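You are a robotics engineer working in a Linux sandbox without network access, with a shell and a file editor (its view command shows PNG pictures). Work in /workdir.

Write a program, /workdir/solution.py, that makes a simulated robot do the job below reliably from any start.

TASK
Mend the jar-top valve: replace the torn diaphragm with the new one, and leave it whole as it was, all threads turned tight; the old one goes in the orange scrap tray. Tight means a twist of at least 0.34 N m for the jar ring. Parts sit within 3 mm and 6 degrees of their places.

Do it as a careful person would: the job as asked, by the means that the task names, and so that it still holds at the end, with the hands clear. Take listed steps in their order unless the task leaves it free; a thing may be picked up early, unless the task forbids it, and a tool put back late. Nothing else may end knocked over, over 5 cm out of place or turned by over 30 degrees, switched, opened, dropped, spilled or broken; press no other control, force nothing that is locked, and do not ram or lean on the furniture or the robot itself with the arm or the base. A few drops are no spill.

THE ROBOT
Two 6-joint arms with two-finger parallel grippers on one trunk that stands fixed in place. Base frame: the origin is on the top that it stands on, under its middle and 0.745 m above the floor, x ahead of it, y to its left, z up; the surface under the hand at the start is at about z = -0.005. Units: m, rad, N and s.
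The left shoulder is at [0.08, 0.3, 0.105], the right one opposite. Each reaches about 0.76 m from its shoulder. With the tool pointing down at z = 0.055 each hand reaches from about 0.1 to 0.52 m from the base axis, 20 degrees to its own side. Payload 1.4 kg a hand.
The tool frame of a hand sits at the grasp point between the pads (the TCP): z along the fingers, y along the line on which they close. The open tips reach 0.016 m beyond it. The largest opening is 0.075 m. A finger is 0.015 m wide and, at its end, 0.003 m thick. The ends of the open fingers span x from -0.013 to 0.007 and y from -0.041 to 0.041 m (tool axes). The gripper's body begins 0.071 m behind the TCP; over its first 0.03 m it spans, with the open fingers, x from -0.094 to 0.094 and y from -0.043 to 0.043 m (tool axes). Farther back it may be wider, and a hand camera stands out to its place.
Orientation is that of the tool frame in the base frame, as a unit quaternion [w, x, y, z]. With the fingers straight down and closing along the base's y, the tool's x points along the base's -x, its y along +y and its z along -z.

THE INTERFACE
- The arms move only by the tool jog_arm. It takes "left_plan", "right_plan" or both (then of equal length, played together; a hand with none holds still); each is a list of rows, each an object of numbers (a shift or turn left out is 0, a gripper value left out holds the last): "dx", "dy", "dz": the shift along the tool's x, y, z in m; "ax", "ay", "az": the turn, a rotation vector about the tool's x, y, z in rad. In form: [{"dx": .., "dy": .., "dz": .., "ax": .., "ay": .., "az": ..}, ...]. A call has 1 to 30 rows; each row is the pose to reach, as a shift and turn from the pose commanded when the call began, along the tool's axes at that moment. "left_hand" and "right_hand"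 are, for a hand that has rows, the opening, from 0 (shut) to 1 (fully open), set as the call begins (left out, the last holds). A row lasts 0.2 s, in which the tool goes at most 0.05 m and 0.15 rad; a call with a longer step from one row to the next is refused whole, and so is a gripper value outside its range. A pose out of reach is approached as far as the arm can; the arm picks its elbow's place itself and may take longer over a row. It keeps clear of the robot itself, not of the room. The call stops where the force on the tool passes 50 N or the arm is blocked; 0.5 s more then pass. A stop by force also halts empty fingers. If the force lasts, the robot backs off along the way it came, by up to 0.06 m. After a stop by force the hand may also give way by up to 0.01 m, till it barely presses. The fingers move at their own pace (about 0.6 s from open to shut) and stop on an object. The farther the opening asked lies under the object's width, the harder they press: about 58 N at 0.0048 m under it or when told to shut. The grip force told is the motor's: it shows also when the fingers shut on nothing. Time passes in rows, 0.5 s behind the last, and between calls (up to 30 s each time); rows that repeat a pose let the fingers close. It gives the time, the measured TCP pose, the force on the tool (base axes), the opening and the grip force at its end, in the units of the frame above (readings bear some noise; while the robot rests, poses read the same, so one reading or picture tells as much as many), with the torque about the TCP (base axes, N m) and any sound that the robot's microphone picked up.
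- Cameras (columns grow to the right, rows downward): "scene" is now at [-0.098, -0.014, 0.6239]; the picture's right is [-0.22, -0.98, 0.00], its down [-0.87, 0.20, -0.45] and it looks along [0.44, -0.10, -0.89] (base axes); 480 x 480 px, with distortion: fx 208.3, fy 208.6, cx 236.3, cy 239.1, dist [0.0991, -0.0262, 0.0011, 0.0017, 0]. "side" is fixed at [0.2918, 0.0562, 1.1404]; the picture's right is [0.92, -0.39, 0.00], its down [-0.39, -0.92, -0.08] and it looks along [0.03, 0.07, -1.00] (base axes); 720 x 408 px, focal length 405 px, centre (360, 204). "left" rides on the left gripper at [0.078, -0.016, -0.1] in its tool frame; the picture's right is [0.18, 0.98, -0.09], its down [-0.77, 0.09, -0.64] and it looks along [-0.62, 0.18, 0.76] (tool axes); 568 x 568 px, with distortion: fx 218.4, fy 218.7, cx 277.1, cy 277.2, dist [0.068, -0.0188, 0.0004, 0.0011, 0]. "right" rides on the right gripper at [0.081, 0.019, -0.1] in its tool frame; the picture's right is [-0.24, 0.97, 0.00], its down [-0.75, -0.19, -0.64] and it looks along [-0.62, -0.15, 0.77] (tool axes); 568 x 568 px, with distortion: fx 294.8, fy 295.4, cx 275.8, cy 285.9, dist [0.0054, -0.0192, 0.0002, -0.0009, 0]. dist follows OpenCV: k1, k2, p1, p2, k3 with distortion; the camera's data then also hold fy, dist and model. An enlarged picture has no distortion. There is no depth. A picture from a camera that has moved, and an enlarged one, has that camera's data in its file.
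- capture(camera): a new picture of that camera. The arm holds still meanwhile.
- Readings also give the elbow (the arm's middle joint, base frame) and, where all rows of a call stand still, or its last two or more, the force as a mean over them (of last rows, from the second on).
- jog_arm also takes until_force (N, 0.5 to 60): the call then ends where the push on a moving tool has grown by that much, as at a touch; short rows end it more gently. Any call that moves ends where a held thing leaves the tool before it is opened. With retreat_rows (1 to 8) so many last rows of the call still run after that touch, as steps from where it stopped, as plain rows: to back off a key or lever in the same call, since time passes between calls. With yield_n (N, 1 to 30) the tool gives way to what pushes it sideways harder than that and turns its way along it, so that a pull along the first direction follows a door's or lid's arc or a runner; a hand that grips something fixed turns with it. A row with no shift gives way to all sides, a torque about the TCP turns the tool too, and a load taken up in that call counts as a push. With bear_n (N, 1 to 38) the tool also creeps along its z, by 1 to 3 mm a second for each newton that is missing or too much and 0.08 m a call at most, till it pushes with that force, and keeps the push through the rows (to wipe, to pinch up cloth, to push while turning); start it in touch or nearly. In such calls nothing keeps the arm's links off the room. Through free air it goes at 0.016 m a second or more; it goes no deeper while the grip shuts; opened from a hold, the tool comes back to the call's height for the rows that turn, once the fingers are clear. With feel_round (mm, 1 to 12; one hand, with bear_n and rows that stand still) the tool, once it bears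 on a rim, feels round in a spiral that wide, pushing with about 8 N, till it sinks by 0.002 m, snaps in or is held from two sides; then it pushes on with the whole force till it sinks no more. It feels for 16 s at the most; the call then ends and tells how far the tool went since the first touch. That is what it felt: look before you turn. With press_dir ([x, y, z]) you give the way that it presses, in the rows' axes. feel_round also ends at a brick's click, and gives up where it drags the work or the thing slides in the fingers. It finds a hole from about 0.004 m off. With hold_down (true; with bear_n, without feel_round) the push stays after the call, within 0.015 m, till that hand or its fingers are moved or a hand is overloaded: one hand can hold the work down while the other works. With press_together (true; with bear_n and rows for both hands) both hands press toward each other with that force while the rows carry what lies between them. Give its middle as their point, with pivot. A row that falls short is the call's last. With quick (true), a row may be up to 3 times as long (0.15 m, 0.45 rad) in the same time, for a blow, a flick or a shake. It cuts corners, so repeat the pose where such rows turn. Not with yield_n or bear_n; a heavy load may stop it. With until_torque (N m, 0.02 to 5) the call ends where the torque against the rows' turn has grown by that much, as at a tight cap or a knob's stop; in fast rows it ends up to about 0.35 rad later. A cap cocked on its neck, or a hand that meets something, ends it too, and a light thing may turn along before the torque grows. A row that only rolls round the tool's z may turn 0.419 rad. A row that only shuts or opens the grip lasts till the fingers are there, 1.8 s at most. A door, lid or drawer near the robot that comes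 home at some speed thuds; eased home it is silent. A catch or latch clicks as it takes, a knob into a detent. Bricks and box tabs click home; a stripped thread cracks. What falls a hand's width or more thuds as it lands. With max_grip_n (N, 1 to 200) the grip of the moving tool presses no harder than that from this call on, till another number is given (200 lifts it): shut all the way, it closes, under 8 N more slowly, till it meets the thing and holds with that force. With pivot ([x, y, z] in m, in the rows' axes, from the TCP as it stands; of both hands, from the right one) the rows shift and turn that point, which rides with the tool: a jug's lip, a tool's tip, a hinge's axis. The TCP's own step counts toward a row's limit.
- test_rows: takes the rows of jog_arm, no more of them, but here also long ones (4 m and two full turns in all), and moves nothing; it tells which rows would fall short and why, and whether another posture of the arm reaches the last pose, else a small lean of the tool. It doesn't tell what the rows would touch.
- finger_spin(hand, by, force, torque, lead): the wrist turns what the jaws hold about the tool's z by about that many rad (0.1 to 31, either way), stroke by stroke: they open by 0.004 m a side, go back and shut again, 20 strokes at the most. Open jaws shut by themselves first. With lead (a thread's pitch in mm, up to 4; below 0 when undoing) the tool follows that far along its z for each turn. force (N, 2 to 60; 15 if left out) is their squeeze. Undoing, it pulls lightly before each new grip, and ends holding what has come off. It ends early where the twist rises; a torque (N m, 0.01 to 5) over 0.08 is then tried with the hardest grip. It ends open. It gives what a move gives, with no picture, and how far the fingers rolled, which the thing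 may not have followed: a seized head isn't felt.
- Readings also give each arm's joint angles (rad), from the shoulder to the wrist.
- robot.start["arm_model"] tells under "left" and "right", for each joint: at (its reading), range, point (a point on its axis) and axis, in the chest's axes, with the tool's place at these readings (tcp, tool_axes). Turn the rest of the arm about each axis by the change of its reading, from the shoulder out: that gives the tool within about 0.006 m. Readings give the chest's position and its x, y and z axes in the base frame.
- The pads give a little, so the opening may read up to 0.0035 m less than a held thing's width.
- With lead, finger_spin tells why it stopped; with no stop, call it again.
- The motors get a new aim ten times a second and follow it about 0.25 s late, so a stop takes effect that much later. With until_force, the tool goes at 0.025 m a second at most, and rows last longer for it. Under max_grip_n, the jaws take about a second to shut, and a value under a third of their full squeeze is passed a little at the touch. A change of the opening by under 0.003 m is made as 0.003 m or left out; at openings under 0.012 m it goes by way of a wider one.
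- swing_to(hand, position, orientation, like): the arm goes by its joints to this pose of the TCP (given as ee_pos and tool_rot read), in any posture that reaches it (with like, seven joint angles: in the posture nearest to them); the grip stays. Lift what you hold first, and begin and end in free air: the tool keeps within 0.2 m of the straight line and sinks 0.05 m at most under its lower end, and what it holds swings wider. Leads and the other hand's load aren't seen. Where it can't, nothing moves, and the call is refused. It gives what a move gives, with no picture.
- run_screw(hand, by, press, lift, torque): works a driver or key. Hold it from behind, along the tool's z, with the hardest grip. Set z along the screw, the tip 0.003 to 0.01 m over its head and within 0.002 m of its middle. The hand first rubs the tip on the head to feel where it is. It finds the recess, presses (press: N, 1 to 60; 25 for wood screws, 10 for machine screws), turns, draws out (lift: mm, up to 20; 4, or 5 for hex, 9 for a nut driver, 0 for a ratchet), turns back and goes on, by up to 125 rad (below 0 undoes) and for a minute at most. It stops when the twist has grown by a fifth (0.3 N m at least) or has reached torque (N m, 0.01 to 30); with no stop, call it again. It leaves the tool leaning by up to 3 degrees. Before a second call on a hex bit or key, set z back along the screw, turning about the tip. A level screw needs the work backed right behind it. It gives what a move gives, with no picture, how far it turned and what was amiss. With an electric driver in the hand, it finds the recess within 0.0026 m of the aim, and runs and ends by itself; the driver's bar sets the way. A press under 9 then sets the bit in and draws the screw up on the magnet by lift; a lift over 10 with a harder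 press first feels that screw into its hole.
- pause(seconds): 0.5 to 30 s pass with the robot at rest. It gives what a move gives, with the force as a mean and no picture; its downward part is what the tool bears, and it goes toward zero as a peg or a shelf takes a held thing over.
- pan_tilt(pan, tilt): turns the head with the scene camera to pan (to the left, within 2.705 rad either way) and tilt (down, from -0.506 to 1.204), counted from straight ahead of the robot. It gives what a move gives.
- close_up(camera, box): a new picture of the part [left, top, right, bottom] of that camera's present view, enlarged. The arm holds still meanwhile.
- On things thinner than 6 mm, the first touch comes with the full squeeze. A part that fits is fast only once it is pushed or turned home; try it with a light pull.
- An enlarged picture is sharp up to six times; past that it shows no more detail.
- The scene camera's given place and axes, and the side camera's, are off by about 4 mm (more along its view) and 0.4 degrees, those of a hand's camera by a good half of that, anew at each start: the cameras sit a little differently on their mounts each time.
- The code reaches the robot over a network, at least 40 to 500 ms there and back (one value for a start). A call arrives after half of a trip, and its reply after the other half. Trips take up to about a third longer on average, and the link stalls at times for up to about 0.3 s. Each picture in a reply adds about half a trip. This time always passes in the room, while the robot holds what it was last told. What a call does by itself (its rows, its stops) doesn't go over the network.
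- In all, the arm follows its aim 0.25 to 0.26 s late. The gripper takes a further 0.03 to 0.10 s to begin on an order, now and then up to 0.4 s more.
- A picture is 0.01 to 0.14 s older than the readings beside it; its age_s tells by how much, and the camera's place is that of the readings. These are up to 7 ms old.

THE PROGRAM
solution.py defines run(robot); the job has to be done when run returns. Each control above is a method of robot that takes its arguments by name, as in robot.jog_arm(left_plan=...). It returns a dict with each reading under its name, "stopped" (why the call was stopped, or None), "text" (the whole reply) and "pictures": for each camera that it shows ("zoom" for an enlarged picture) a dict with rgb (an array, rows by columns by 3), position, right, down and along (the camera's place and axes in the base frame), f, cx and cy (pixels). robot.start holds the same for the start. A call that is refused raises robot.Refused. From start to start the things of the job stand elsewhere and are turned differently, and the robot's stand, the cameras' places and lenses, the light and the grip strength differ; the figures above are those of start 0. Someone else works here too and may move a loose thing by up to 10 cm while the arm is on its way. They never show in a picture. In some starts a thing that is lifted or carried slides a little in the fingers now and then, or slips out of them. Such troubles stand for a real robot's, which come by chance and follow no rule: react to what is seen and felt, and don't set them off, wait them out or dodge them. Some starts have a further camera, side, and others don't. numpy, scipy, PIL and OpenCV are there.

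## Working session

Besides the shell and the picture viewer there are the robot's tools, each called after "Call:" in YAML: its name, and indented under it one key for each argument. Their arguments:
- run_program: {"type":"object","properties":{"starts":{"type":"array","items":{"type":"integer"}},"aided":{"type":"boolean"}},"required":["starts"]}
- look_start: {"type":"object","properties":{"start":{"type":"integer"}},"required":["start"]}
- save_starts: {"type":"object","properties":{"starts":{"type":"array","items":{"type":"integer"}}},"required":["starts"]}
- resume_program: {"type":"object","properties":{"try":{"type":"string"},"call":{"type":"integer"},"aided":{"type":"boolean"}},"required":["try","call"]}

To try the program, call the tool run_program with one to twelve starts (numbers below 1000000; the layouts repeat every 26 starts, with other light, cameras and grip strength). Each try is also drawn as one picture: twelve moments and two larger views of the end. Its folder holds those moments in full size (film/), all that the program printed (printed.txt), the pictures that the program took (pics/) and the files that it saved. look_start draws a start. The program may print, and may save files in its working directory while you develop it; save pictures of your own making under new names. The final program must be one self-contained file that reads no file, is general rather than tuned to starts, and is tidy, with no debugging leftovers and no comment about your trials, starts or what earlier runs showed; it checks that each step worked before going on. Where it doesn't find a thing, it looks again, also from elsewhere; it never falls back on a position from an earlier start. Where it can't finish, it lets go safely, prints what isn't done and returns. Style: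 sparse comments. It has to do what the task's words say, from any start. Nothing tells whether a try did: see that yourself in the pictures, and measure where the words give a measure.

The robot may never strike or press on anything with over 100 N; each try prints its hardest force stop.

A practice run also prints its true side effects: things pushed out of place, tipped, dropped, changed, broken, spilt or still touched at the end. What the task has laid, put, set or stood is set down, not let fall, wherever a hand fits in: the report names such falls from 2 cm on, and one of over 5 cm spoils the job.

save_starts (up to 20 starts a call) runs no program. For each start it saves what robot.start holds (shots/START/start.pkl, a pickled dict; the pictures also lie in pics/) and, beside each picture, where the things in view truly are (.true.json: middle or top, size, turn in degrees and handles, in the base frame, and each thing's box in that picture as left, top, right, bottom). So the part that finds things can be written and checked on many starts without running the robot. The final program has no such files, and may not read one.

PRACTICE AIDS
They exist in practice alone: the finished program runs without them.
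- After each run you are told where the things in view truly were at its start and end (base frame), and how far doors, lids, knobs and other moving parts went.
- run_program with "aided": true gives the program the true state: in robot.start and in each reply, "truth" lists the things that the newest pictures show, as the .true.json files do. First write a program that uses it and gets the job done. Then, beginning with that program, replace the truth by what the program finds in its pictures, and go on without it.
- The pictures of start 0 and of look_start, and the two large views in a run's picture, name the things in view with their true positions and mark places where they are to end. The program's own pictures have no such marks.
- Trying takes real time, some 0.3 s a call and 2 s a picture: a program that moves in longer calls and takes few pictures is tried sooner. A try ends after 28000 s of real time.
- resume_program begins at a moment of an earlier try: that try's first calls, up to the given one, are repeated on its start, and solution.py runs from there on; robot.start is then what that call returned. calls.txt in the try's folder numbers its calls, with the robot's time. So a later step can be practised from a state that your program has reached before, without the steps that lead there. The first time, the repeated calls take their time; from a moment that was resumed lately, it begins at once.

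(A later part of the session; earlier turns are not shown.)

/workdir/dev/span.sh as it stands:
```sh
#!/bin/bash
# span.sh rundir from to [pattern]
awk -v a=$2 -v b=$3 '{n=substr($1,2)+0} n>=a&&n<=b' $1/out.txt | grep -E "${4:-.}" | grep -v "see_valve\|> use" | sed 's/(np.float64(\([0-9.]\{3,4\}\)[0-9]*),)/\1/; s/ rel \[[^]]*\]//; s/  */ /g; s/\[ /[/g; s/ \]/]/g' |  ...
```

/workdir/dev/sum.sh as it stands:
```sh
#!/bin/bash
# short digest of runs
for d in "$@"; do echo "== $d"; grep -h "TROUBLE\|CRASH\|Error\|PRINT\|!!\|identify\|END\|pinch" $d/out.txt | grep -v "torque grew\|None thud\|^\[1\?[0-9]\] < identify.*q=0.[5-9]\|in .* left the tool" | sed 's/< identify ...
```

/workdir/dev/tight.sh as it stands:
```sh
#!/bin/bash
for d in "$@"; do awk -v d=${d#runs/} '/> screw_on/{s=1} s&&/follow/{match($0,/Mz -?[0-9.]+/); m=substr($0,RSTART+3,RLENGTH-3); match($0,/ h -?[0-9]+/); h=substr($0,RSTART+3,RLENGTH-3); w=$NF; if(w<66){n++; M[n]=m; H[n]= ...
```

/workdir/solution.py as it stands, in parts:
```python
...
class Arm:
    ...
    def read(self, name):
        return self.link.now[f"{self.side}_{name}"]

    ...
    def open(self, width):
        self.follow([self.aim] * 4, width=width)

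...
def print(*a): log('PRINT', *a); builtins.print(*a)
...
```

```bash
cd /workdir && cat src/f_bench.py
```

```text
# ---------------------------------------------------------------- what is on the bench

# All poses are counted as if the bench lay at this height; the arms are calibrated to that.
BENCH = -0.005
CELL = 0.004
GRID = np.stack(np.meshgrid(np.arange(-0.25, 1.0, CELL), np.arange(-0.8, 0.8, CELL), BENCH, indexing="ij"), -1)[:, :, 0]
TRAY_WALL, TRAY_FLOOR = 0.029, 0.004
PARKED = 0.4
# How well a lost part has to fit to be worth a try, and for its way of lying to be beyond doubt.
LIKELY, SURE = 0.28, 0.44


def slab(outline, height):
    """The hull over an outline, from the bench up."""
    return np.vstack([outline * [1, 1, 0] + UP * (BENCH + z) for z in (-0.01, height)])


def inset(corners, by):
    return corners + by * unit(corners.mean(0) - corners)


def mast(foot, pole):
    return [slab(circle(foot, 0), 0.048), np.vstack([circle(pole, 0), circle(pole, 0.4) - [0.06, 0, 0]])]


def best_places(layers, yaws, count):
    """The poses on the bench that collect most from layers of (map, box in the pose's frame, weight)."""
    offsets = np.dstack(np.meshgrid(*[np.arange(-75, 76) * CELL] * 2, indexing="ij"))
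    scores = []
    for yaw in yaws:
        x, y = np.moveaxis(offsets @ rz(yaw)[:2, :2], -1, 0)
        score = 0
        for layer, (x0, x1, y0, y1), weight in layers:
            box = np.float32((abs(x) >= x0) & (abs(x) < x1) & (y >= y0) & (y < y1))
            score = score + weight * cv2.filter2D(np.float32(layer), -1, box / box.sum())
        scores.append(score)
    best, places = np.max(scores, 0), []
    for _ in range(count):
        cell = np.unravel_index(best.argmax(), best.shape)
        places.append(pose(rz(yaws[np.argmax([score[cell] for score in scores])]), GRID[cell]))
        best[norm(GRID - GRID[cell]) < 0.06] = -np.inf
    return places


def patches(mask, least):
    """The pixels (u, v) of each connected patch of at least that area, largest first."""
    labels, _ = ndimage.label(mask)
    areas = np.bincount(labels.ravel())
    return [np.argwhere(labels == i)[:, ::-1] for i in np.argsort(-areas) if i and areas[i] >= least]


class Obstacles:
    """Convex hulls, for telling how far balls keep from them."""

    def __init__(self, hulls):
        faces = [np.unique(ConvexHull(X).equations.round(4), axis=0) for X in hulls]
        self.faces, self.firsts = np.vstack(faces), np.cumsum([0] + [len(f) for f in faces[:-1]])

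    def room(self, balls):
        heights = balls[:, :3] @ self.faces[:, :3].T + self.faces[:, 3]
        return (np.maximum.reduceat(heights, self.firsts, 1).min(1) - balls[:, 3]).min()


class Bench:
    """Where everything is, as last seen. A part is seated in the valve, loose, or else not known."""

    def __init__(self, link, arms):
        self.link, self.arms = link, arms
        self.valve = self.tray = self.leaflet = self.bare = self.edges = None
        self.seated, self.loose, self.touches = [TORN, SPRING, BONNET, RING], {}, []
        self.stands = mast(0.054, 0.031)
        for arm in arms:
            self.stands += [slab(rectangle(-0.045, 0.045, -0.106, 0.106, 0) + arm.base, 0.026),
                            slab(circle(0.05, 0) + arm.base, 0.16)]

    def in_valve(self, part, height=None):
        lift = (part.seat if height is None else height) * self.valve.scale
        return Thing(part.shape, self.valve.T @ pose(p=lift * UP), self.valve.scale)

    def height(self, thing):
        return self.valve.local(thing.point(0))[2]

    def in_mouth(self, point):
        return norm((point - self.valve.middle)[:2]) < 0.028

    def in_place(self, part):
        thing, seat = self.loose[part], self.in_valve(part)
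        return norm(thing.middle - seat.middle) < 0.0024 and lean(inv(seat.T) @ thing.T) < 0.02 + 0.08 * part.play

    def thing(self, part):
        return self.in_valve(part) if part in self.seated else self.loose.get(part)

    def forget(self, part):
        self.seated = [other for other in self.seated if other is not part]
        self.loose.pop(part, None)

    def things(self, but=()):
        """The valve and the parts, leaving out these parts; FIXTURE leaves out the valve with all in it."""
        parts = list(self.loose) if FIXTURE in but else self.seated + list(self.loose)
        return [self.valve] * (FIXTURE not in but) + [self.thing(part) for part in parts if part not in but]

    def parking(self, arm, azimuth=PARKED):
        """The hand drawn in and swung outward by azimuth, or by as much of it as keeps it over the bench."""
        for angle in np.linspace(azimuth, 0, 9) * np.sign(arm.base[1]):
            T = arm.eased(pose(rz(angle) @ DOWN, arm.base + rz(angle) @ [0.19, 0, 0.15]))
            if self.edge_room(arm.balls(T, OPEN)) > 0.005:
                break
        return T

    def obstacles(self, arm, but, ahead):
        """What is in the arm's way; when planning ahead, the other arm counts as parked."""
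        hulls = self.stands + [self.leaflet]
        for thing in self.things(but):
            hulls += thing.hulls() if thing is self.valve else [np.vstack(thing.hulls())]
        if self.tray is not None:
            inner = inset(self.tray, 0.008)
            hulls += [slab(np.vstack([self.tray[[i - 1, i]], inner[[i - 1, i]]]), TRAY_WALL) for i in range(4)]
        hulls += [np.vstack(other.hulls(self.parking(other) if ahead else None))
                  for other in self.arms if other is not arm]
        return Obstacles(hulls)

    def scene(self, point=None, radius=None):
        view = self.link.capture("scene") if point is None else self.link.close_up("scene", point, radius)
        view.hidden = view.fill(self.stands + [hull for arm in self.arms for hull in arm.hulls()])
        return view

    def find_top(self, view):
        """Find the bare bench and its edges, beyond which there may be walls. Gives a map of what covers it."""
        uv = view.project(GRID)
        warmth = sample(view.tint(), uv)
        level = np.percentile(warmth[norm(GRID - [0.2, 0, 0]) < 0.2], 35)
        covered = np.where(view.inside(uv), np.clip((warmth - level - 0.08) / 0.12, 0, 1), 1)
        self.bare = ~ndimage.binary_opening(covered > 0.7, disc(1))
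        top = GRID[ndimage.binary_opening(covered < 0.7, disc(4))]
        free = np.vstack([top, top - [0.5, 0, 0], *(hull for arm in self.arms for hull in arm.hulls())])
        self.edges = ConvexHull(free[:, :2]).equations
        return covered

    def edge_room(self, balls):
        return -((balls[:, :2] @ self.edges[:, :2].T + self.edges[:, 2]).max(1) + balls[:, 3]).max()

    def survey(self):
        """Find the leaflet and the valve in a picture of the whole scene."""
        view = self.scene()
        uv, covered = view.project(GRID), self.find_top(view)
        grey = np.log(sample(view.rgb.mean(2), uv) + 20)
        printed = np.minimum(abs(grey - cv2.GaussianBlur(grey, (0, 0), 3)) / 0.1, 1) * (sample(view.hidden, uv) < 0.5)
        self.find_leaflet(covered, printed)
        plate = [(covered, (0, 0.09, -0.04, 0.04), 1), (covered, (0, 0.09, -0.07, -0.05), -0.35),
                 (covered, (0.11, 0.13, -0.04, 0.04), -0.35), (covered, (0.04, 0.1, 0.055, 0.075), -0.3),
                 (printed, (0, 0.09, -0.04, 0.04), 0.5)]
        for T in best_places(plate, np.radians(np.arange(-180, 0, 7.5)), 4):
            if self.find_valve(T):
                return True
        return False

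    def find_leaflet(self, covered, printed):
        """The leaflet stands on its front edge and leans back by 30 degrees."""
        sheet = [(covered, (0, 0.18, 0, 0.03), 1), (covered, (0, 0.18, -0.025, 0), -1),
                 (covered, (0.24, 0.28, -0.01, 0.03), -0.3), (printed * covered, (0, 0.18, 0.05, 0.28), 1.5)]
        T = best_places(sheet, np.radians(np.arange(-150, -29, 3)), 1)[0]
        along = np.arange(-0.3, 0.3, CELL)
        cells = (apply(T, along[:, None] * [1, 0, 0] + [0, 0.016, 0]) - GRID[0, 0])[:, 1::-1] / CELL
        free = along[sample(covered, cells) < 0.5]
        left, right = free[free < -0.15].max(initial=-0.3) - 0.005, free[free > 0.15].min(initial=0.3) + 0.005
        self.leaflet = apply(T, [[x, y, z] for x in (left, right) for y, z in ((-0.012, 0), (0.155, 0.3), (0.22, 0))])

    def find_valve(self, T):
        view = self.scene(T[:3, 3] + 0.04 * UP, 0.15)
        fits = []
        for turn, scale in product((0, np.pi), (0.96 * MM, 1.04 * MM)):
            self.valve = Thing(FIXTURE, T @ pose(rz(turn)), scale)
            fits.append(locate(view, self.valve, 0.012, 0.015, 0.005, self.things()[1:], spin=0.07))
        valve, found = max(fits, key=quality)
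        ratio = (BENCH - view.eye[2]) / (valve.T[2, 3] - view.eye[2])
        yaw = np.arctan2(valve.T[1, 0], valve.T[0, 0])
        self.valve = Thing(FIXTURE, pose(rz(yaw), view.eye + ratio * (valve.T[:3, 3] - view.eye)), ratio * valve.scale)
        return found > 0.35

    def warmer(self, view):
        """How much warmer than the bare bench each pixel is."""
        X = GRID[self.bare][::7]
        uv = view.project(X[view.depth(X) > 0.05])
        uv = uv[view.shows(uv)]
        warmth = view.tint()
        return warmth - np.percentile(sample(warmth, uv) if len(uv) else warmth, 40)

    def find_tray(self, view):
        """Take the tray's rim from the orange patch in view."""
        orange = (self.warmer(view) > 0.85) & ~view.hidden & ~view.fill([self.leaflet])
        if orange.sum() < 50:
            return False
        yellow = np.log((view.rgb[..., GREEN] + 12) / (view.rgb[..., BLUE] + 12))
        orange &= yellow > np.median(yellow[orange]) - 0.25
        for uv in patches(ndimage.binary_opening(orange, disc(1)), 50)[:3]:
            box = cv2.minAreaRect(np.float32(view.at_height(uv, BENCH + 0.8 * TRAY_WALL)[:, :2]))
            if 0.06 < min(box[1]) and max(box[1]) < 0.17:
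                self.tray = np.c_[cv2.boxPoints(box), np.full(4, BENCH)]
                return True
        return False

    def floor(self, point):
        """The height of the flat thing under point; of the bench, as it was felt near there."""
        if (abs(self.valve.local(point)[:2]) < FIXTURE.corners[2, :2]).all():
            return BENCH + FIXTURE.thickness * self.valve.scale
        if self.depth_in_tray(point) > 0:
            return BENCH + TRAY_FLOOR
        weights = [1 / (0.01 + norm((touch - point)[:2])) ** 3 for touch in self.touches]
        return np.average([BENCH] + [touch[2] for touch in self.touches], weights=[0.12 ** -3] + weights)

    def depth_in_tray(self, point):
        return cv2.pointPolygonTest(np.float32(self.tray[:, :2] / MM), tuple(point[:2] / MM), True) * MM

    def strays(self, view, part):
        """Points where view shows something unexplained of about the part's size, the largest first."""
        warmth = self.warmer(view)
        metre = view.f[0] / view.depth(view.at_height([view.width / 2, view.height / 2], BENCH))
        known = view.fill([hull for thing in self.things([part]) for hull in thing.hulls()], 0.003 * metre)
        if part is NEW:
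            odd = (warmth > 0.6) & (view.tint(RED, GREEN) > 0.32)
        else:
            odd = (warmth > 0.13) & ~known & ~view.hidden
        odd &= ~view.fill([slab(self.tray, TRAY_WALL)], 0.003 * metre) & ~view.fill([self.leaflet])
        tray = view.fill([inset(self.tray, 0.012) + TRAY_WALL * UP]) & ~known & ~view.hidden
        if tray.any():
            yellow = view.tint(GREEN, BLUE)
            odd |= tray & (yellow < np.median(yellow[tray]) - 0.35)
        size = np.hypot(part.shape.radius, part.shape.top / 2) * self.valve.scale
        for uv in patches(ndimage.binary_closing(odd, disc(0.003 * metre + 1)), 0.25 * (size * metre) ** 2):
            centre, radius = cv2.minEnclosingCircle(np.float32(uv))
            point = view.at_height(centre, BENCH + 0.012)
            if 0.4 < radius * view.depth(point) / view.f[0] / size < 1.8 and unit(view.eye - point)[2] > 0.45:
                yield point

    def identify(self, view, part, point):
        """The part in the way of lying that fits view best near point, and how well."""
        fits, others, uv = [], self.things([part]), view.project(point)
        coloured = np.ones_like(view.hidden)
        for colour, least, most in part.tints:
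            tint = view.tint(RED, colour)
            coloured &= (least < tint) & (tint < most)
        for tilts in (part.rests, range(15, 180, 30)):
            guesses = []
            for tilt in np.radians(tilts):
                for yaw in np.linspace(0, 2 * np.pi, int(1.5 + 11 * np.sin(tilt)), endpoint=False):
                    thing = self.lying(part, rz(yaw) @ rexp([0, tilt, 0]), point)
                    thing = thing.at(moved(thing.T, view.at_height(uv, thing.middle[2]) - thing.middle))
                    guess = locate(view, thing, 0.009, 0.004, 0.15, others, roughly=True)
                    guesses.append(judged(view, guess, others, 8))
            for thing, _ in sorted(guesses, key=quality)[-4:]:
                thing, found = judged(view, locate(view, thing, 0.002, 0.0018, 0.08, others), others, 3)
                covered = view.fill(thing.hulls())
                fits.append((thing, found * min(coloured[covered].sum() / (0.25 * covered.sum() + 1), 1)))
            if max(map(quality, fits)) > SURE:
                break
        return max(fits, key=quality)

    def lying(self, part, R, point):
        """The part, turned by R, resting with its middle over point."""
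        thing = Thing(part.shape, pose(R), self.valve.scale)
        floor = self.in_valve(part, part.rest).T[2, 3] if self.in_mouth(point) else self.floor(point)
        return thing.at(pose(R, np.r_[(point - thing.middle)[:2], floor - thing.heights().min()]))

    def rested(self, part, R, point):
        """The part as it comes to rest over point when it is let go turned by R."""
        rest = min(np.radians(part.rests), key=lambda rest: abs(rest - lean(R) + 0.01))
        return self.lying(part, tilted(R, rest), point)

    def spots(self, part, arms, ends, count):
        """Bare places for the part, in the open and in easy reach of arms, the nearest to ends first."""
        free = self.bare & (norm(GRID - self.tray.mean(0)) > 0.075)
        for other, thing in self.loose.items():
            if other is not part:
                free &= norm((GRID - thing.middle)[..., :2]) > thing.size + 0.012
        X = GRID[ndimage.distance_transform_edt(free) * CELL > part.shape.radius * MM + 0.024]
        faces = ConvexHull(self.leaflet).equations
        reach = norm(X[:, None] - [arm.base for arm in arms])
        cramped = np.c_[0.17 - norm(X), 0.1 - (X @ faces[:, :3].T + faces[:, 3]).max(1), 0.19 - reach, reach - 0.43]
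        X = X[np.argsort(norm(X[:, None] - ends).mean(1) + 3 * np.maximum(cramped, 0).sum(1))]
        spots = []
        while len(X) and len(spots) < count:
            spots.append(X[0])
            X = X[norm(X - X[0]) > 0.04]
        return spots
```

```bash
cd /workdir && dev/sum.sh runs/027_start13 | tail -30; tail -30 runs/027_start13/out.txt | cut -c1-260; tail -8 runs/027_start13/calls.txt | cut -c1-400
```

```text
[284] !! jog_arm None None REACH
[284] TROUBLE in pinch an arm fell short
[286] > pinch bonnet 
[293] !! jog_arm None None REACH
[294] !! jog_arm None None REACH
[294] TROUBLE in set_down an arm fell short
[295] !! jog_arm None None REACH
[296] !! jog_arm None None REACH
[297] TROUBLE in set_down an arm fell short
[306] id [ 78 172 16] lean 106 q=0.38 (11.9s)
[307] id [ 80 176. 5. ] lean 103 q=0.41 (12.0s)
[307] > pinch bonnet 
[309] !! jog_arm None None REACH
[311] !! jog_arm None None REACH
[312] TROUBLE in pinch an arm fell short
[316] > pinch bonnet 
[321] !! jog_arm None None REACH
[322] TROUBLE in pinch an arm fell short
[326] > pinch bonnet 
[330] !! jog_arm None None REACH
[331] !! jog_arm None None REACH
[331] TROUBLE in pinch an arm fell short
[335] > pinch bonnet 
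[340] !! jog_arm None None REACH
[341] TROUBLE in pinch an arm fell short
[345] > pinch bonnet 
[349] !! jog_arm None None REACH
[350] TROUBLE in pinch an arm fell short
[352] PRINT Stopped: an arm fell short. Not done: bonnet into the valve; jar ring into the valve
[354] END time 768 cpu 141
[333] > use right
[335] < follow l at [235.3 371.5 154. ] h 23 lean 0 err [ 0.4 -2.4  4. ] [ 0.5  0.1 -0.2] F [-0.2 -0.7  0.1] Mz -0.01 w 70.3 
[335] > pinch bonnet  
[338] < follow r at [ 78.3 169.3  70.5] h 90 lean 23 err [-0.4 -2.7 -2.4] [-0.1 -0.1 -0.1] F [ 0.3 -2.2  0.9] Mz 0.02 w 72.2 
[339]   fit#507 see_part bonnet q=0.47 d [-2.1  0.4 -0.9] dt 0.2 rel [-176.8   87.8   18.5] low [ -32.4 -166.3   24.7] lean 103.1 ERR [-0.8  0.8  1.5] tilt 103
[339]   fit#508 see_part bonnet q=0.47 d [-2.1  0.4 -0.9] dt 0.3 rel [-176.8   87.8   18.5] low [ -32.4 -166.3   24.7] lean 103.1 ERR [-0.8  0.8  1.5] tilt 103
[340] !! jog_arm None None REACH
[340] < follow r at [ 78.3 171.6  67.8] h 90 lean 23 err [0. 0. 0.] [0. 0. 0.] F [-0.1  0.1  1.3] Mz -0.02 w 72.2 
[341] < follow r at [ 79.7 171.6  70.8] h 90 lean 22 err [ 1.  -0.4 -2.1] [-0.5 -0.   0.1] F [ -0.6 -10.   -3.1] Mz -0.06 w 72.2 
[341] TROUBLE in pinch an arm fell short
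[341] > recover bonnet
[342] < follow r at [ 79.  171.8  71. ] h 90 lean 22 err [ 0.3 -0.2 -1.9] [-0.4 -0.1  0.1] F [-0.2 -2.7 -1. ] Mz 0.0 w 72.2 
[343] < follow r at [ 78.5 172.2 112.2] h 90 lean 22 err [-0.1  0.2 -0.7] [-0.4 -0.1  0.1] F [-0.2 -4.9 -2.8] Mz 0.01 w 72.2 
[343] < plan () 
[343] > use left
[345] < follow r at [ 236.7 -370.2  164.2] h -22 lean 1 err [ 1.8  3.9 14.2] [-0.8  0.1  0.5] F [0.5 0.4 0.1] Mz -0.02 w 72.2 
[345] > pinch bonnet  
[347] < follow l at [ 78.9 173.2  72.3] h -75 lean 23 err [ 0.5 -0.5  0.3] [ 0.3 -0.2  0. ] F [ 0.7 -0.2  2.6] Mz -0.02 w 70.3 
[348]   fit#509 see_part bonnet q=0.44 d [2.9 0.1 0.1] dt 0.3 rel [-173.9   87.9   18.7] low [ -33.3 -163.5   24.9] lean 103.1 ERR [2.1 0.9 1.7] tilt 103
[348]   fit#510 see_part bonnet q=0.44 d [2.9 0.1 0.2] dt 0.4 rel [-173.9   87.9   18.7] low [ -33.4 -163.5   24.9] lean 103.1 ERR [2.1 0.9 1.7] tilt 103
[349] !! jog_arm None None REACH
[349] < follow l at [ 78.8 173.2  72.4] h -75 lean 23 err [0. 0. 0.] [0. 0. 0.] F [-0.1  0.3  1. ] Mz 0.03 w 70.3 
[350] < follow l at [ 78.8 173.2  72.4] h -75 lean 23 err [ 0.4 -0.5  0.4] [ 0.3 -0.2  0. ] F [-0.7 -0.8  0.6] Mz 0.02 w 70.3 
[350] TROUBLE in pinch an arm fell short
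[350] > recover bonnet
[351] < follow l at [ 78.8 173.2  72.4] h -75 lean 23 err [ 0.4 -0.5  0.4] [ 0.3 -0.2  0. ] F [ 0.  -0.2  0.6] Mz 0.0 w 70.3 
[352] < follow l at [ 78.6 173.4 111.2] h -75 lean 24 err [ 0.2 -0.2 -0.9] [ 0.7 -0.2 -0.1] F [-0.3  0.8 -2.6] Mz 0.01 w 70.3 
[352] PRINT Stopped: an arm fell short. Not done: bonnet into the valve; jar ring into the valve
[354] < follow l at [236.4 371.4 156.2] h 23 lean 0 err [ 1.5 -2.5  6.2] [ 0.4 -0.2 -0.3] F [-0.5 -0.2  1. ] Mz 0.0 w 70.3 
[354] END time 768.7 cpu 141
347 750.6 s jog_arm
348 750.8 s close_up
349 752.2 s jog_arm
350 753.2 s jog_arm
351 754.6 s jog_arm
352 756.5 s jog_arm
353 763.4 s jog_arm
354 768.7 s jog_arm
```

```bash
cd /workdir && for s in 0 12 23 21; do echo == $s; dev/sum.sh runs/027_start$s | cut -c1-170 | tail -25; done; dev/tight.sh runs/027*
```

```text
== 0
== runs/027_start0
[203] TROUBLE DROPPED new diaphragm into the valve
[207] id [281 46. 4] lean 140 q=0.51 (2.7s)
[207] > pinch new diaphragm 
[233] TROUBLE in pick the new diaphragm is not seen in the fingers
[236] TROUBLE in set_down the new diaphragm is not seen in the fingers
[241] id [208 -30 13] lean 2 q=0.69 (2.9s)
[355] TROUBLE DROPPED jar ring into the valve
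[359] id [ 322 -126. 4] lean 139 q=0.27 (11.9s)
[364] id [221 161 4] lean 178 q=0.53 (3.0s)
[446] TROUBLE in set_down the jar ring is not where it was
[450] id [270 69. 6] lean 179 q=0.39 (12.0s)
[478] TROUBLE in set_down the hand cannot put the jar ring down as it holds it
[524] TROUBLE in set_down the hand cannot put the jar ring down as it holds it
[566] TROUBLE in set_down the hand cannot put the jar ring down as it holds it
[591] TROUBLE in set_down the hand cannot put the jar ring down as it holds it
[775] END time 1501 cpu 528
== 12
[133] TROUBLE DROPPED spring out of the valve
[137] id [230 284 4] lean 83 q=0.22 (17.6s)
(+7) [150] id [344 187 57] lean 3 q=0.52 (4.2s)
[309] TROUBLE in pick the jar ring is not where it was
[313] id [439 121 2] lean 0 q=0.44 (11.1s)
[331] TROUBLE DROPPED jar ring into the valve
[335] id [446 121 3] lean 180 q=0.42 (11.2s)
[416] TROUBLE in set_down the jar ring is not where it was
[420] id [221 -25 7] lean 19 q=0.40 (9.5s)
[452] > pinch jar ring 
[487] TROUBLE in set_down the jar ring is not where it was
[491] id [170 131 15] lean 126 q=0.22 (10.5s)
(+1) [497] id [183 -28 4] lean 178 q=0.47 (2.6s)
[511] TROUBLE in set_down the hand cannot put the jar ring down as it holds it
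[546] TROUBLE in set_down the jar ring is not where it was
[550] id [152 -68 3. ] lean 178 q=0.36 (10.4s)
[575] TROUBLE in set_down the jar ring is not where it was
[579] id [174 -45 3] lean 178 q=0.39 (11.1s)
[603] TROUBLE in set_down the jar ring is not where it was
[607] id [188 6 4] lean 180 q=0.47 (2.6s)
[668] TROUBLE in set_down the jar ring is not where it was
[672] id [225 9 4. ] lean 179 q=0.44 (10.4s)
[741] TROUBLE in set_down the jar ring is not where it was
[745] id [275 -32 6] lean 1 q=0.40 (10.5s)
[886] END time 2219 cpu 771
== 23
== runs/027_start23
[102] TROUBLE DROPPED bonnet out of the valve
[106] id [165 122 9] lean 104 q=0.48 (3.5s)
[294] TROUBLE DROPPED jar ring into the valve
[298] id [102 366 17] lean 107 q=0.16 (12.9s)
(+3) [305] id [427. 215 4] lean 179 q=0.57 (2.9s)
[351] TROUBLE in set_down the jar ring is not where it was
[355] id [17 47 27. ] lean 89 q=0.17 (12.5s)
[356] id [211. 226 2. ] lean 179 q=0.44 (3.4s)
[384] TROUBLE in set_down the hand cannot put the jar ring down as it holds it
[451] TROUBLE in set_down the hand cannot put the jar ring down as it holds it
[552] TROUBLE in set_down the jar ring is not where it was
[556] id [ 46 111 3] lean 178 q=0.38 (11.8s)
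[731] END time 1456 cpu 472
== 21
[332] > pinch spring 
[335] TROUBLE in pinch the spring is not where it was
[339] id [43 17 5] lean 86 q=0.32 (18.0s)
[340] id [243 237 5] lean 90 q=0.54 (4.3s)
[362] TROUBLE in set_down the spring is not seen in the fingers
[365] TROUBLE in set_down the spring is not seen in the fingers
[373] id [ 355 -298 9] lean 57 q=0.07 (17.1s)
[374] id [274 196. 8] lean 1 q=0.44 (15.1s)
(+14) [389] id [ 336 -460 5. ] lean 82 q=0.48 (4.1s)
[391] TROUBLE in pick the spring is not where it was
[398] id [ 595 -305 9] lean 44 q=0.10 (16.5s)
[399] id [274 196. 8] lean 1 q=0.43 (16.2s)
(+4) [404] id [ 466 -526 9] lean 40 q=0.41 (16.4s)
(+4) [409] id [274 195 8] lean 1 q=0.42 (16.5s)
(+3) [416] id [217. 67 6] lean 75 q=0.70 (2.7s)
[418] > pinch spring 
[421] TROUBLE in pinch the spring is not where it was
[425] id [128 68 8] lean 77 q=0.13 (15.8s)
(+1) [431] id [274 195 8] lean 1 q=0.43 (14.3s)
(+11) [443] id [275 197 5] lean 88 q=0.42 (13.9s)
(+3) [450] id [217 67 6] lean 75 q=0.72 (3.0s)
[450] > pinch spring 
[452] TROUBLE in pinch the spring is not where it was
[456] id [276 198 6] lean 1 q=0.69 (3.8s)
[664] END time 2558 cpu 1526
027_start0 0.27@17 0.32@13 0.37@11 0.34@10 0.28@8 0.63@6 0.79@6 0.1@6 low [-0.2 0.6 49.2]
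027_start12 0.49@-25 0.41@-26 0.39@-27 0.38@-29 0.39@-30 0.57@-31 0.82@-31 0.1@-31 low [ 0.1 0.7 49.3]
027_start13 @ @ @ @ @ @ @ @ 
027_start21 0.31@-20 0.31@-21 0.35@-22 0.36@-24 0.28@-25 0.83@-27 0.9@-27 0.0@-26 low [ 0.1 0.6 49.3]
027_start22 0.19@-26 0.18@-30 0.25@-33 0.29@-37 0.27@-41 0.85@-42 0.95@-42 0.19@-42 low [ 0.3 0.5 49.4]
027_start23 0.5@17 0.48@15 0.57@14 0.55@13 0.58@11 0.65@10 0.62@9 -0.08@9 low [-0.1 1. 49.2]
027_start24 0.4@-16 0.44@-17 0.48@-19 0.42@-21 0.47@-22 0.6@-22 0.9@-22 0.14@-22 low [ 0.2 0.8 49.4]
027_start25 0.48@-27 0.54@-29 0.52@-30 0.48@-32 0.44@-33 0.62@-34 0.76@-34 0.15@-33 low [-0. 0.7 49.4]
027_start4 0.22@-37 0.3@-41 0.32@-44 0.29@-46 0.29@-50 0.78@-51 0.82@-52 0.08@-52 low [ 0.2 0.6 49.4]
027_start7 0.42@-35 0.36@-36 0.4@-38 0.38@-39 0.47@-40 0.65@-40 0.88@-40 0.09@-40 low [-0. 1. 49.2]
```

```bash
cd /workdir && cat dev/tight.sh; for s in 23 22 25; do echo == $s; awk '/> screw_on/{p=1} p' runs/027_start$s/out.txt | grep "< follow" | awk '{for(i=1;i<=NF;i++){if($i=="h")h=$(i+1); if($i=="Mz")m=$(i+1); if($i=="w")w=$(i+1)} printf "%s@%s(%s) ", m,h,w}'; echo; done; cat dev/x_torque.py
```

```text
#!/bin/bash
for d in "$@"; do awk -v d=${d#runs/} '/> screw_on/{s=1} s&&/follow/{match($0,/Mz -?[0-9.]+/); m=substr($0,RSTART+3,RLENGTH-3); match($0,/ h -?[0-9]+/); h=substr($0,RSTART+3,RLENGTH-3); w=$NF; if(w<66){n++; M[n]=m; H[n]=h}} s&&/see_part ring/&&!(k++%2){match($0,/low \[[^]]*\]/); L=substr($0,RSTART,RLENGTH)} END{printf "%s",d; for(i=n-7;i<=n;i++) printf " %s@%s",M[i],H[i]; print " "L}' $d/out.txt; done | sed 's/  */ /g'
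== 23
0.04@-52(53.9) 0.04@-52(74.8) 0.02@-52(74.8) -0.06@49(74.8) 0.0@49(74.8) 0.01@49(53.9) 0.11@-51(53.9) -0.03@-51(74.8) -0.03@-51(74.8) -0.1@49(74.8) 0.04@49(74.8) -0.09@50(53.9) 0.13@-50(53.9) 0.02@-50(74.8) 0.06@-50(74.8) -0.05@50(74.8) -0.04@49(74.8) -0.03@50(54.1) 0.1@-51(54.1) -0.01@-51(75.0) -0.02@-51(75.0) -0.04@49(75.0) 0.0@50(53.6) -0.01@-51(53.6) 0.01@-51(74.5) 0.03@-51(74.5) -0.04@49(74.5) -0.02@49(54.1) 0.08@-51(54.1) -0.02@-51(75.0) 0.01@-51(75.0) -0.06@49(75.0) 0.0@50(53.7) 0.12@-51(53.6) -0.03@-51(74.5) 0.0@-51(74.5) -0.07@50(74.5) -0.01@50(54.1) 0.07@-27(54.1) 0.02@-32(54.1) 0.05@-36(54.1) 0.01@-40(54.1) 0.07@-44(54.1) 0.09@-48(54.1) 0.01@-52(54.1) -0.02@-52(75.0) -0.02@-52(75.0) -0.08@49(75.0) -0.01@50(53.6) -0.01@50(53.6) 0.07@47(53.6) 0.06@42(53.6) 0.05@39(53.6) 0.01@35(53.6) 0.06@31(53.6) 0.14@27(53.6) 0.3@24(53.6) 0.39@20(53.6) 0.44@19(53.6) 0.41@17(53.6) 0.5@17(53.6) 0.48@15(53.6) 0.57@14(53.6) 0.55@13(53.6) 0.58@11(53.6) 0.65@10(53.6) 0.62@9(53.6) -0.08@9(53.6) 0.06@9(74.5) 0.02@9(74.5) -0.02@23(74.5) 
== 22
-0.02@-72(59.4) 0.04@-75(59.4) 0.01@-76(74.9) 0.01@-76(74.9) -0.07@26(74.9) 0.04@26(74.9) -0.04@26(59.1) 0.07@-75(59.1) 0.0@-75(74.9) 0.01@-75(74.9) -0.03@25(74.9) -0.02@25(59.4) 0.03@-75(59.4) -0.02@-75(74.9) 0.03@-75(74.9) -0.09@25(74.9) 0.0@25(59.4) 0.03@-75(59.4) 0.01@-75(74.9) -0.02@-75(74.9) -0.07@25(74.9) 0.01@26(74.9) 0.03@26(59.1) 0.1@-75(59.1) -0.01@-75(74.9) 0.02@-75(74.9) -0.08@25(74.9) -0.02@25(59.4) 0.05@-75(59.4) -0.07@-75(74.9) -0.01@-75(74.9) -0.09@25(74.9) 0.05@25(74.9) 0.05@25(59.1) 0.01@-75(58.7) -0.03@-75(74.9) -0.04@-75(74.9) -0.03@25(74.9) 0.0@25(74.9) -0.02@25(59.7) 0.07@22(59.7) 0.06@18(59.7) 0.03@14(59.7) 0.12@10(59.7) 0.05@6(59.7) 0.03@2(59.7) 0.07@-2(59.7) 0.07@-6(59.7) 0.06@-10(59.7) 0.08@-14(59.7) 0.12@-18(59.7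) 0.14@-22(59.7) 0.19@-26(59.7) 0.18@-30(59.7) 0.25@-33(59.7) 0.29@-37(59.7) 0.27@-41(59.7) 0.85@-42(59.7) 0.95@-42(59.7) 0.19@-42(59.7) 0.02@-42(74.6) 0.02@-42(74.6) -0.06@23(74.6) 
== 25
-0.09@-38(57.8) 0.09@-41(57.8) 0.07@-45(57.8) 0.08@-49(57.8) 0.07@-53(57.8) 0.06@-57(57.8) 0.08@-61(57.8) 0.05@-65(57.8) 0.06@-69(57.8) 0.05@-73(57.8) 0.06@-77(57.8) 0.0@-77(74.7) -0.01@-77(74.7) -0.05@21(74.7) -0.01@21(74.7) 0.03@21(74.7) 0.06@21(58.3) 0.1@-80(58.3) -0.03@-80(75.0) 0.02@-80(75.0) -0.06@20(75.0) 0.01@21(57.9) 0.1@-80(57.9) 0.0@-80(74.8) 0.01@-80(74.8) -0.05@20(74.8) -0.06@21(74.8) -0.01@20(58.3) 0.1@-79(58.3) 0.01@-79(75.0) 0.05@-79(75.0) -0.09@21(75.0) 0.04@21(58.3) 0.12@-79(58.2) 0.06@-79(75.0) 0.03@-79(75.0) 0.0@21(75.0) -0.02@21(75.0) -0.07@20(58.0) 0.08@-80(58.0) 0.0@-80(75.0) 0.01@-80(75.0) -0.01@21(75.0) -0.02@21(58.5) 0.11@-79(58.5) 0.04@-80(75.0) 0.08@-80(75.0) -0.08@21(75.0) 0.01@21(75.0) -0.01@21(75.0) -0.01@20(75.0) -0.01@21(75.0) -0.02@21(57.4) 0.04@-56(57.4) 0.08@-61(57.4) 0.09@-65(57.4) 0.04@-69(57.4) 0.07@-73(57.4) 0.03@-76(57.4) 0.04@-81(57.4) 0.08@-81(75.0) 0.05@-81(75.0) -0.04@20(75.0) -0.02@21(58.5) -0.02@21(58.5) 0.08@18(58.5) 0.05@14(58.5) 0.04@10(58.5) 0.07@6(58.5) 0.06@2(58.5) 0.03@-2(58.5) 0.1@-6(58.5) 0.22@-10(58.5) 0.18@-14(58.5) 0.24@-18(58.5) 0.33@-21(58.5) 0.36@-22(58.5) 0.36@-23(58.5) 0.37@-25(58.5) 0.39@-26(58.5) 0.48@-27(58.5) 0.54@-29(58.5) 0.52@-30(58.5) 0.48@-32(58.5) 0.44@-33(58.5) 0.62@-34(58.5) 0.76@-34(58.5) 0.15@-33(58.5) 0.0@-34(74.5) -0.03@-34(74.5) 0.01@23(74.5) 
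class Done(Exception): pass
def _unscrew(self):
    arm, bench = self.arm, self.bench
    start = arm.aim
    def yaw():
        arm.look(); return [t['yaw'] for t in self.link.now['truth'] if 'jar ring' in t['name'] or 'bonnet' in t['name']]
    arm.grip(200)
    arm.go([self.screwed(start, a, 0) for a in np.linspace(0, 0.3, 10)])
    for i in range(28):
        a = 0.3 - (0.06 * min(i, 4) + 0.02 * max(i - 4, 0))
        arm.follow([self.screwed(start, a, 0)] * 3)
        m = [self.link.call('pause', seconds=0.5)['left_moment'][2] for _ in range(2)]
        log('EXP', round(a, 2), arm.read('grasp_force'), yaw(), m, 'lag', round(np.degrees(gap(arm.aim, arm.tool)[1][2]), 2), 'read', round(np.degrees(gap(start, arm.tool)[1][2]), 2))
    log(self.link.call('pause', seconds=2)['text'])
    arm.move(arm.tool); arm.open(OPEN); self.rise(0.05); log('EXP', yaw())
    raise Done
Job.unscrew = _unscrew
def _run(robot):
    job = Job(robot); job.prepare()
    try: job.bring(RING, ASIDE)
    except Done: pass
```

```bash
cd /workdir && dev/sum.sh runs/027_start13 | head -30; dev/span.sh runs/027_start13 270 298 | cut -c1-200
```

```text
== runs/027_start13
[94] TROUBLE DROPPED jar ring out of the valve
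[98] id [17 27. 21] lean 86 q=0.14 (11.7s)
[99] id [ 71 103 4] lean 1 q=0.56 (3.0s)
[252] TROUBLE DROPPED bonnet into the valve
[256] id [ 238 -232 15] lean 125 q=0.11 (12.9s)
(+1) [261] > pinch bonnet 
[263] !! jog_arm None None REACH
[265] !! jog_arm None None REACH
[266] TROUBLE in pinch an arm fell short
[268] > pinch bonnet 
[269] !! jog_arm None None REACH
[271] !! jog_arm None None REACH
[272] TROUBLE in pinch an arm fell short
[274] > pinch bonnet 
[275] !! jog_arm None None REACH
[277] !! jog_arm None None REACH
[278] TROUBLE in pinch an arm fell short
[280] > pinch bonnet 
[281] !! jog_arm None None REACH
[283] !! jog_arm None None REACH
[284] !! jog_arm None None REACH
[284] TROUBLE in pinch an arm fell short
[286] > pinch bonnet 
[293] !! jog_arm None None REACH
[294] !! jog_arm None None REACH
[294] TROUBLE in set_down an arm fell short
[295] !! jog_arm None None REACH
[296] !! jog_arm None None REACH
[297] TROUBLE in set_down an arm fell short
[270] fit#349 see_part bonnet q=0.43 d [-0.6 0.7 1.4] dt 0.3 low [-44.3 -156.2 24.9] lean 102.9 ERR [0.3 0.2 0.9] tilt 103
[270] fit#350 see_part bonnet q=0.44 d [-0.6 0.7 1.4] dt 0.4 low [-44.3 -156.2 24.9] lean 102.8 ERR [0.3 0.2 1.] tilt 103
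[271] !! jog_arm None None REACH
[271] < follow l at [89.1 179.7 74.3] h -60 lean 23 err [0. 0. 0.] [0. 0. 0.] F [0.7 -0.2 1.] Mz 0.0 w 71.0 
[272] < follow l at [89.2 179.6 74.2] h -60 lean 23 err [0.1 0.5 -0.9] [0. 0. -0.] F [0.2 0.7 0.3] Mz 0.01 w 71.0 
[272] TROUBLE in pinch an arm fell short
[272] > recover bonnet
[273] < follow l at [89.2 179.6 74.2] h -60 lean 23 err [0.1 0.5 -0.9] [0. 0. -0.] F [0. 1.2 0.6] Mz 0.04 w 71.0 
[274] < follow l at [90.2 179. 112.9] h -60 lean 23 err [1.1 -0.1 -2.2] [0.2 0.1 0.1] F [-0.9 -0.4 -2.1] Mz 0.03 w 71.0 
[274] < plan () 
[274] > pinch bonnet 
[275] !! jog_arm None None REACH
[275] < follow l at [86.5 181.6 82.2] h -45 lean 1 err [0. 0. 0.] [0. 0. 0.] F [2.2 1. 0.] Mz -0.05 w 64.9 
[276] fit#351 see_part bonnet q=0.49 d [0.9 -0.8 -1.1] dt 0.2 low [-43.8 -155.1 23.9] lean 103.1 ERR [1.2 -0.6 -0.2] tilt 103
[276] fit#352 see_part bonnet q=0.49 d [1. -0.8 -1.1] dt 0.3 low [-43.8 -155.1 23.9] lean 103.2 ERR [1.2 -0.6 -0.2] tilt 103
[277] !! jog_arm None None REACH
[277] < follow l at [87. 181.2 82.1] h -45 lean 1 err [0. 0. 0.] [0. 0. 0.] F [0.2 -1.2 0.1] Mz -0.01 w 64.9 
[278] < follow l at [86.2 182.1 81.7] h -45 lean 0 err [-0.3 0.5 -0.6] [0.1 -0.1 0.1] F [1.2 0.1 2.] Mz -0.03 w 64.9 
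[278] TROUBLE in pinch an arm fell short
[278] > recover bonnet
[279] < follow l at [86.3 182.1 81.7] h -45 lean 0 err [-0.2 0.5 -0.6] [0.1 -0.1 0.1] F [1.3 -0.1 0.2] Mz 0.0 w 64.9 
[280] < follow l at [86. 181.7 121.1] h -45 lean 1 err [-0.5 0.1 -1.1] [-0.1 -0.1 0.4] F [-0.3 0.8 -1.4] Mz 0.02 w 64.9 
[280] < plan () 
[280] > pinch bonnet 
[281] !! jog_arm None None REACH
[281] < follow l at [86.6 176.3 72.5] h -80 lean 26 err [0. 0. 0.] [0. 0. 0.] F [-1.1 3.4 0.5] Mz 0.05 w 71.8 
[282] fit#353 see_part bonnet q=0.42 d [0.3 0.4 0.9] dt 0.1 low [-44.3 -154.9 24.7] lean 103.0 ERR [1.6 -0.2 0.7] tilt 103
[282] fit#354 see_part bonnet q=0.42 d [0.3 0.4 1.] dt 0.4 low [-44.3 -154.9 24.6] lean 102.7 ERR [1.5 -0.1 0.8] tilt 103
[283] !! jog_arm None None REACH
[283] < follow l at [86.8 173.9 55.2] h -83 lean 29 err [0. 0. 0.] [0. 0. 0.] F [-0.5 -2.6 1.] Mz 0.09 w 71.8 
[284] !! jog_arm None None REACH
[284] < follow l at [86.4 174.3 55.2] h -83 lean 29 err [0. 0. 0.] [0. 0. 0.] F [0.2 -1.2 0.] Mz 0.01 w 71.8 
[284] TROUBLE in pinch an arm fell short
[284] > recover bonnet
[285] < follow l at [86.4 174.3 55.2] h -83 lean 29 err [0. 0. 0.] [0. 0. 0.] F [1. -0.3 0.4] Mz 0.01 w 71.8 
[286] < follow l at [86.9 173.7 94.3] h -83 lean 29 err [0.5 -0.5 -1.] [0.2 0.1 -0.2] F [0.4 0.2 -1.8] Mz 0.01 w 71.8 
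[286] < plan () 
[286] > pinch bonnet 
[287] < follow l at [92. 177. 72.8] h -61 lean 23 err [1.9 -0.1 0.6] [0.2 -0.1 -0.7] F [0. -1.6 -0.5] Mz -0.04 w 71.8 
[288] fit#355 see_part bonnet q=0.42 d [-0.8 0.6 0.5] dt 0.1 low [-44.8 -155.8 25.2] lean 103.0 ERR [0.8 0.4 1.2] tilt 103
[288] fit#356 see_part bonnet q=0.42 d [-0.8 0.6 0.5] dt 0.1 low [-44.8 -155.8 25.2] lean 102.9 ERR [0.8 0.4 1.2] tilt 103
[289] < follow l at [90.3 178.8 23.7] h -61 lean 23 err [1. 1.2 1.] [-0.1 -0.2 -0.6] F [-0.7 -0.4 0.7] Mz 0.0 w 71.8 
[290] < follow l at [89.1 177.8 22.7] h -60 lean 23 err [-0.3 0.1 -0.1] [-0.2 -0.1 -0.2] F [1.5 -1.2 1.] Mz -0.08 w 71.8 
[291] < follow l at [90.8 170.6 21.2] h -59 lean 21 err [1.4 -7. -1.5] [-1.7 -0.5 0.6] F [-0.6 0. 0.9] Mz 0.04 w 44.5 
[292] < follow l at [91. 170.7 30.3] h -59 lean 21 err [1.7 -6.9 -8.5] [-1.7 -0.4 0.8] F [-0.5 0.1 -1.8] Mz 0.0 w 44.5 
[292] > set_down bonnet [158. 136. -5.] 
[293] !! jog_arm None None REACH
[293] < follow l at [90.8 170.7 30.2] h -59 lean 21 err [0. 0. 0.] [0. 0. 0.] F [0.9 -0.8 -1.9] Mz 0.02 w 44.5 
[294] !! jog_arm None None REACH
[294] < follow l at [90.8 170.7 30.2] h -59 lean 21 err [0. 0. 0.] [0. 0. 0.] F [-0.2 -0.7 -1.9] Mz 0.04 w 44.5 
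[294] TROUBLE in set_down an arm fell short
[294] > recover bonnet
[295] !! jog_arm None None REACH
[295] < follow l at [90.8 170.7 30.2] h -59 lean 21 err [0. 0. 0.] [0. 0. 0.] F [0. -1.4 -2.8] Mz 0.06 w 44.5 
[295] > set_down bonnet [154. 136. -5.] 
[296] !! jog_arm None None REACH
[296] < follow l at [90.8 170.7 30.2] h -59 lean 21 err [0. 0. 0.] [0. 0. 0.] F [0.9 -0.6 -2.1] Mz 0.04 w 44.5 
[297] < follow l at [90.8 170.7 30.2] h -59 lean 21 err [0. 0. 0.] [0. 0. 0.] F [0.4 -0.5 -1.5] Mz 0.05 w 44.5 
[297] TROUBLE in set_down an arm fell short
[298] < follow l at [90.4 170.7 23.5] h -59 lean 21 err [-0.4 -0. 3.5] [-0.3 -0. 0.1] F [-0.2 -1. -0.2] Mz 0.06 w 44.5 
```

View /workdir/runs/027_start13/film.png

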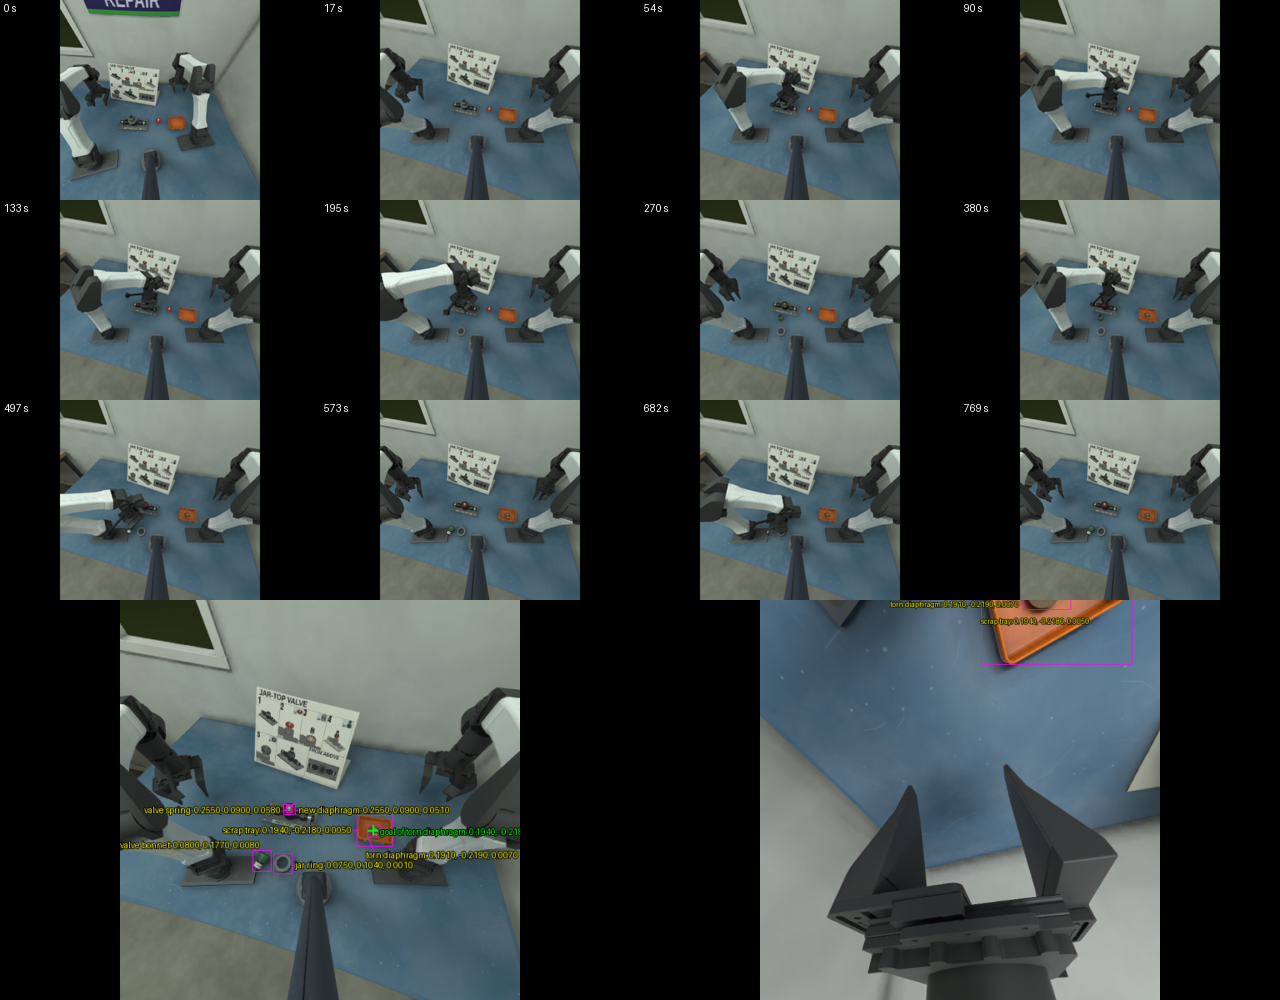

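```bash
cd /workdir && cat dev/build.sh && dev/build.sh final && wc -l solution.py && (python3 -m pyflakes solution.py || true) && awk 'length>120' solution.py | wc -l && grep -n -i -E "truth|debug|log\(|open\(|start [0-9]|trial" solution.py; grep -c "#" solution.py; grep -n "#" solution.py | grep -v -- "-----" | cut -c1-150
```

```text
#!/bin/bash
cd /workdir; if [ "$1" = final ]; then cat src/*.py > solution.py; else cat src/*.py dev/wrap.py "$@" > solution.py; fi
python3 -m py_compile solution.py && python3 -m pyflakes solution.py 2>/dev/null | head; wc -l solution.py
1804 solution.py
1804 solution.py
0
32:def rlog(R):
73:    return B[:3, 3] - A[:3, 3], rlog(B[:3, :3] @ A[:3, :3].T)
153:        return np.log(image[..., over] / image[..., under])
453:    image = cv2.GaussianBlur(np.log(view.rgb[..., :2].mean(2) + 20), (0, 0), blur) * np.float32(blur ** 2 / 4)
755:            rows = [dict(zip(("dx", "dy", "dz", "ax", "ay", "az"), map(float, np.r_[S[:3, 3], rlog(S[:3, :3])])))
793:    def open(self, width):
964:        grey = np.log(sample(view.rgb.mean(2), uv) + 20)
1011:        yellow = np.log((view.rgb[..., GREEN] + 12) / (view.rgb[..., BLUE] + 12))
1155:        return np.r_[norm((T[:3, 3] - self.arm.base)[:2]), azimuth, rlog(rz(-azimuth) @ T[:3, :3] @ DOWN)]
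1630:        self.arm.open(self.gape)
1724:        self.arm.open(OPEN)
1753:            arm.open(OPEN)
35
399:    seat: float          # the height of its underside when it is in its place,
400:    gate: float          # where it meets what guides it,
401:    clear: float         # and where it is free of all below it
402:    grips: tuple         # (up to which tilt, height, width, newtons)
403:    rests: tuple         # the tilts at which it can lie
404:    frees: tuple         # the tilts at which it may be let go
405:    enough: float = 0.2  # the least fit that counts as seeing it
406:    play: float = 0.5    # how closely it is lined up
407:    thread: float = 0    # how far it is screwed down from where it comes to rest
408:    tints: tuple = ()    # (colour, least, most) for the logarithm of red over that colour
494:            # Seen end on, all turns would score on one ring.
524:        # One picture does not tell a coil's distance, so it may only shift the way that is more in doubt.
552:# A finger's edge as its camera sees it, with y counted from the pad.
558:# Balls (x, y, z, radius) that stand for a finger and for the rest of the hand.
563:# The give of each joint, in rad per metre of the hand's lever about it.
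821:# All poses are counted as if the bench lay at this height; the arms are calibrated to that.
827:# How well a lost part has to fit to be worth a try, and for its way of lying to be beyond doubt.
1109:# The robot keeps clear of its mast by the poses that it reads, not by the true ones.
1202:# The ring needs 0.34 N m; the wrist reads its own friction too.
1411:            # These go back turned as they were.
1413:        # A lying part is set upright most easily when its top points at the arm.
python3.13: No module named pyflakes
```

```bash
cd /workdir && cat > dev/unused.py <<'E'
import ast,re,collections
s=open('solution.py').read(); t=ast.parse(s)
words=collections.Counter(re.findall(r'[A-Za-z_]\w*',s))
for n in ast.walk(t):
    if isinstance(n,(ast.FunctionDef,ast.ClassDef)) and words[n.name]<2 and not n.name.startswith('__'): print('def',n.name)
    if isinstance(n,ast.Name) and isinstance(n.ctx,ast.Store) and words[n.id]<2: print('var',n.id,n.lineno)
    if isinstance(n,ast.Attribute) and isinstance(n.ctx,ast.Store) and words[n.attr]<2: print('attr',n.attr)
    if isinstance(n,ast.FunctionDef):
        st={x.id for x in ast.walk(n) if isinstance(x,ast.Name) and isinstance(x.ctx,ast.Store)}|{a.arg for a in n.args.args}
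        ld={x.id for x in ast.walk(n) if isinstance(x,ast.Name) and isinstance(x.ctx,ast.Load)}
        if st-ld-{'_','self'}: print('local',n.name,st-ld-{'_','self'})
E
python3 dev/unused.py; cp -r src dev/src_good2; cp solution.py dev/final_v1.py
```

```text
local outline {'eye'}
local holds {'part'}
```

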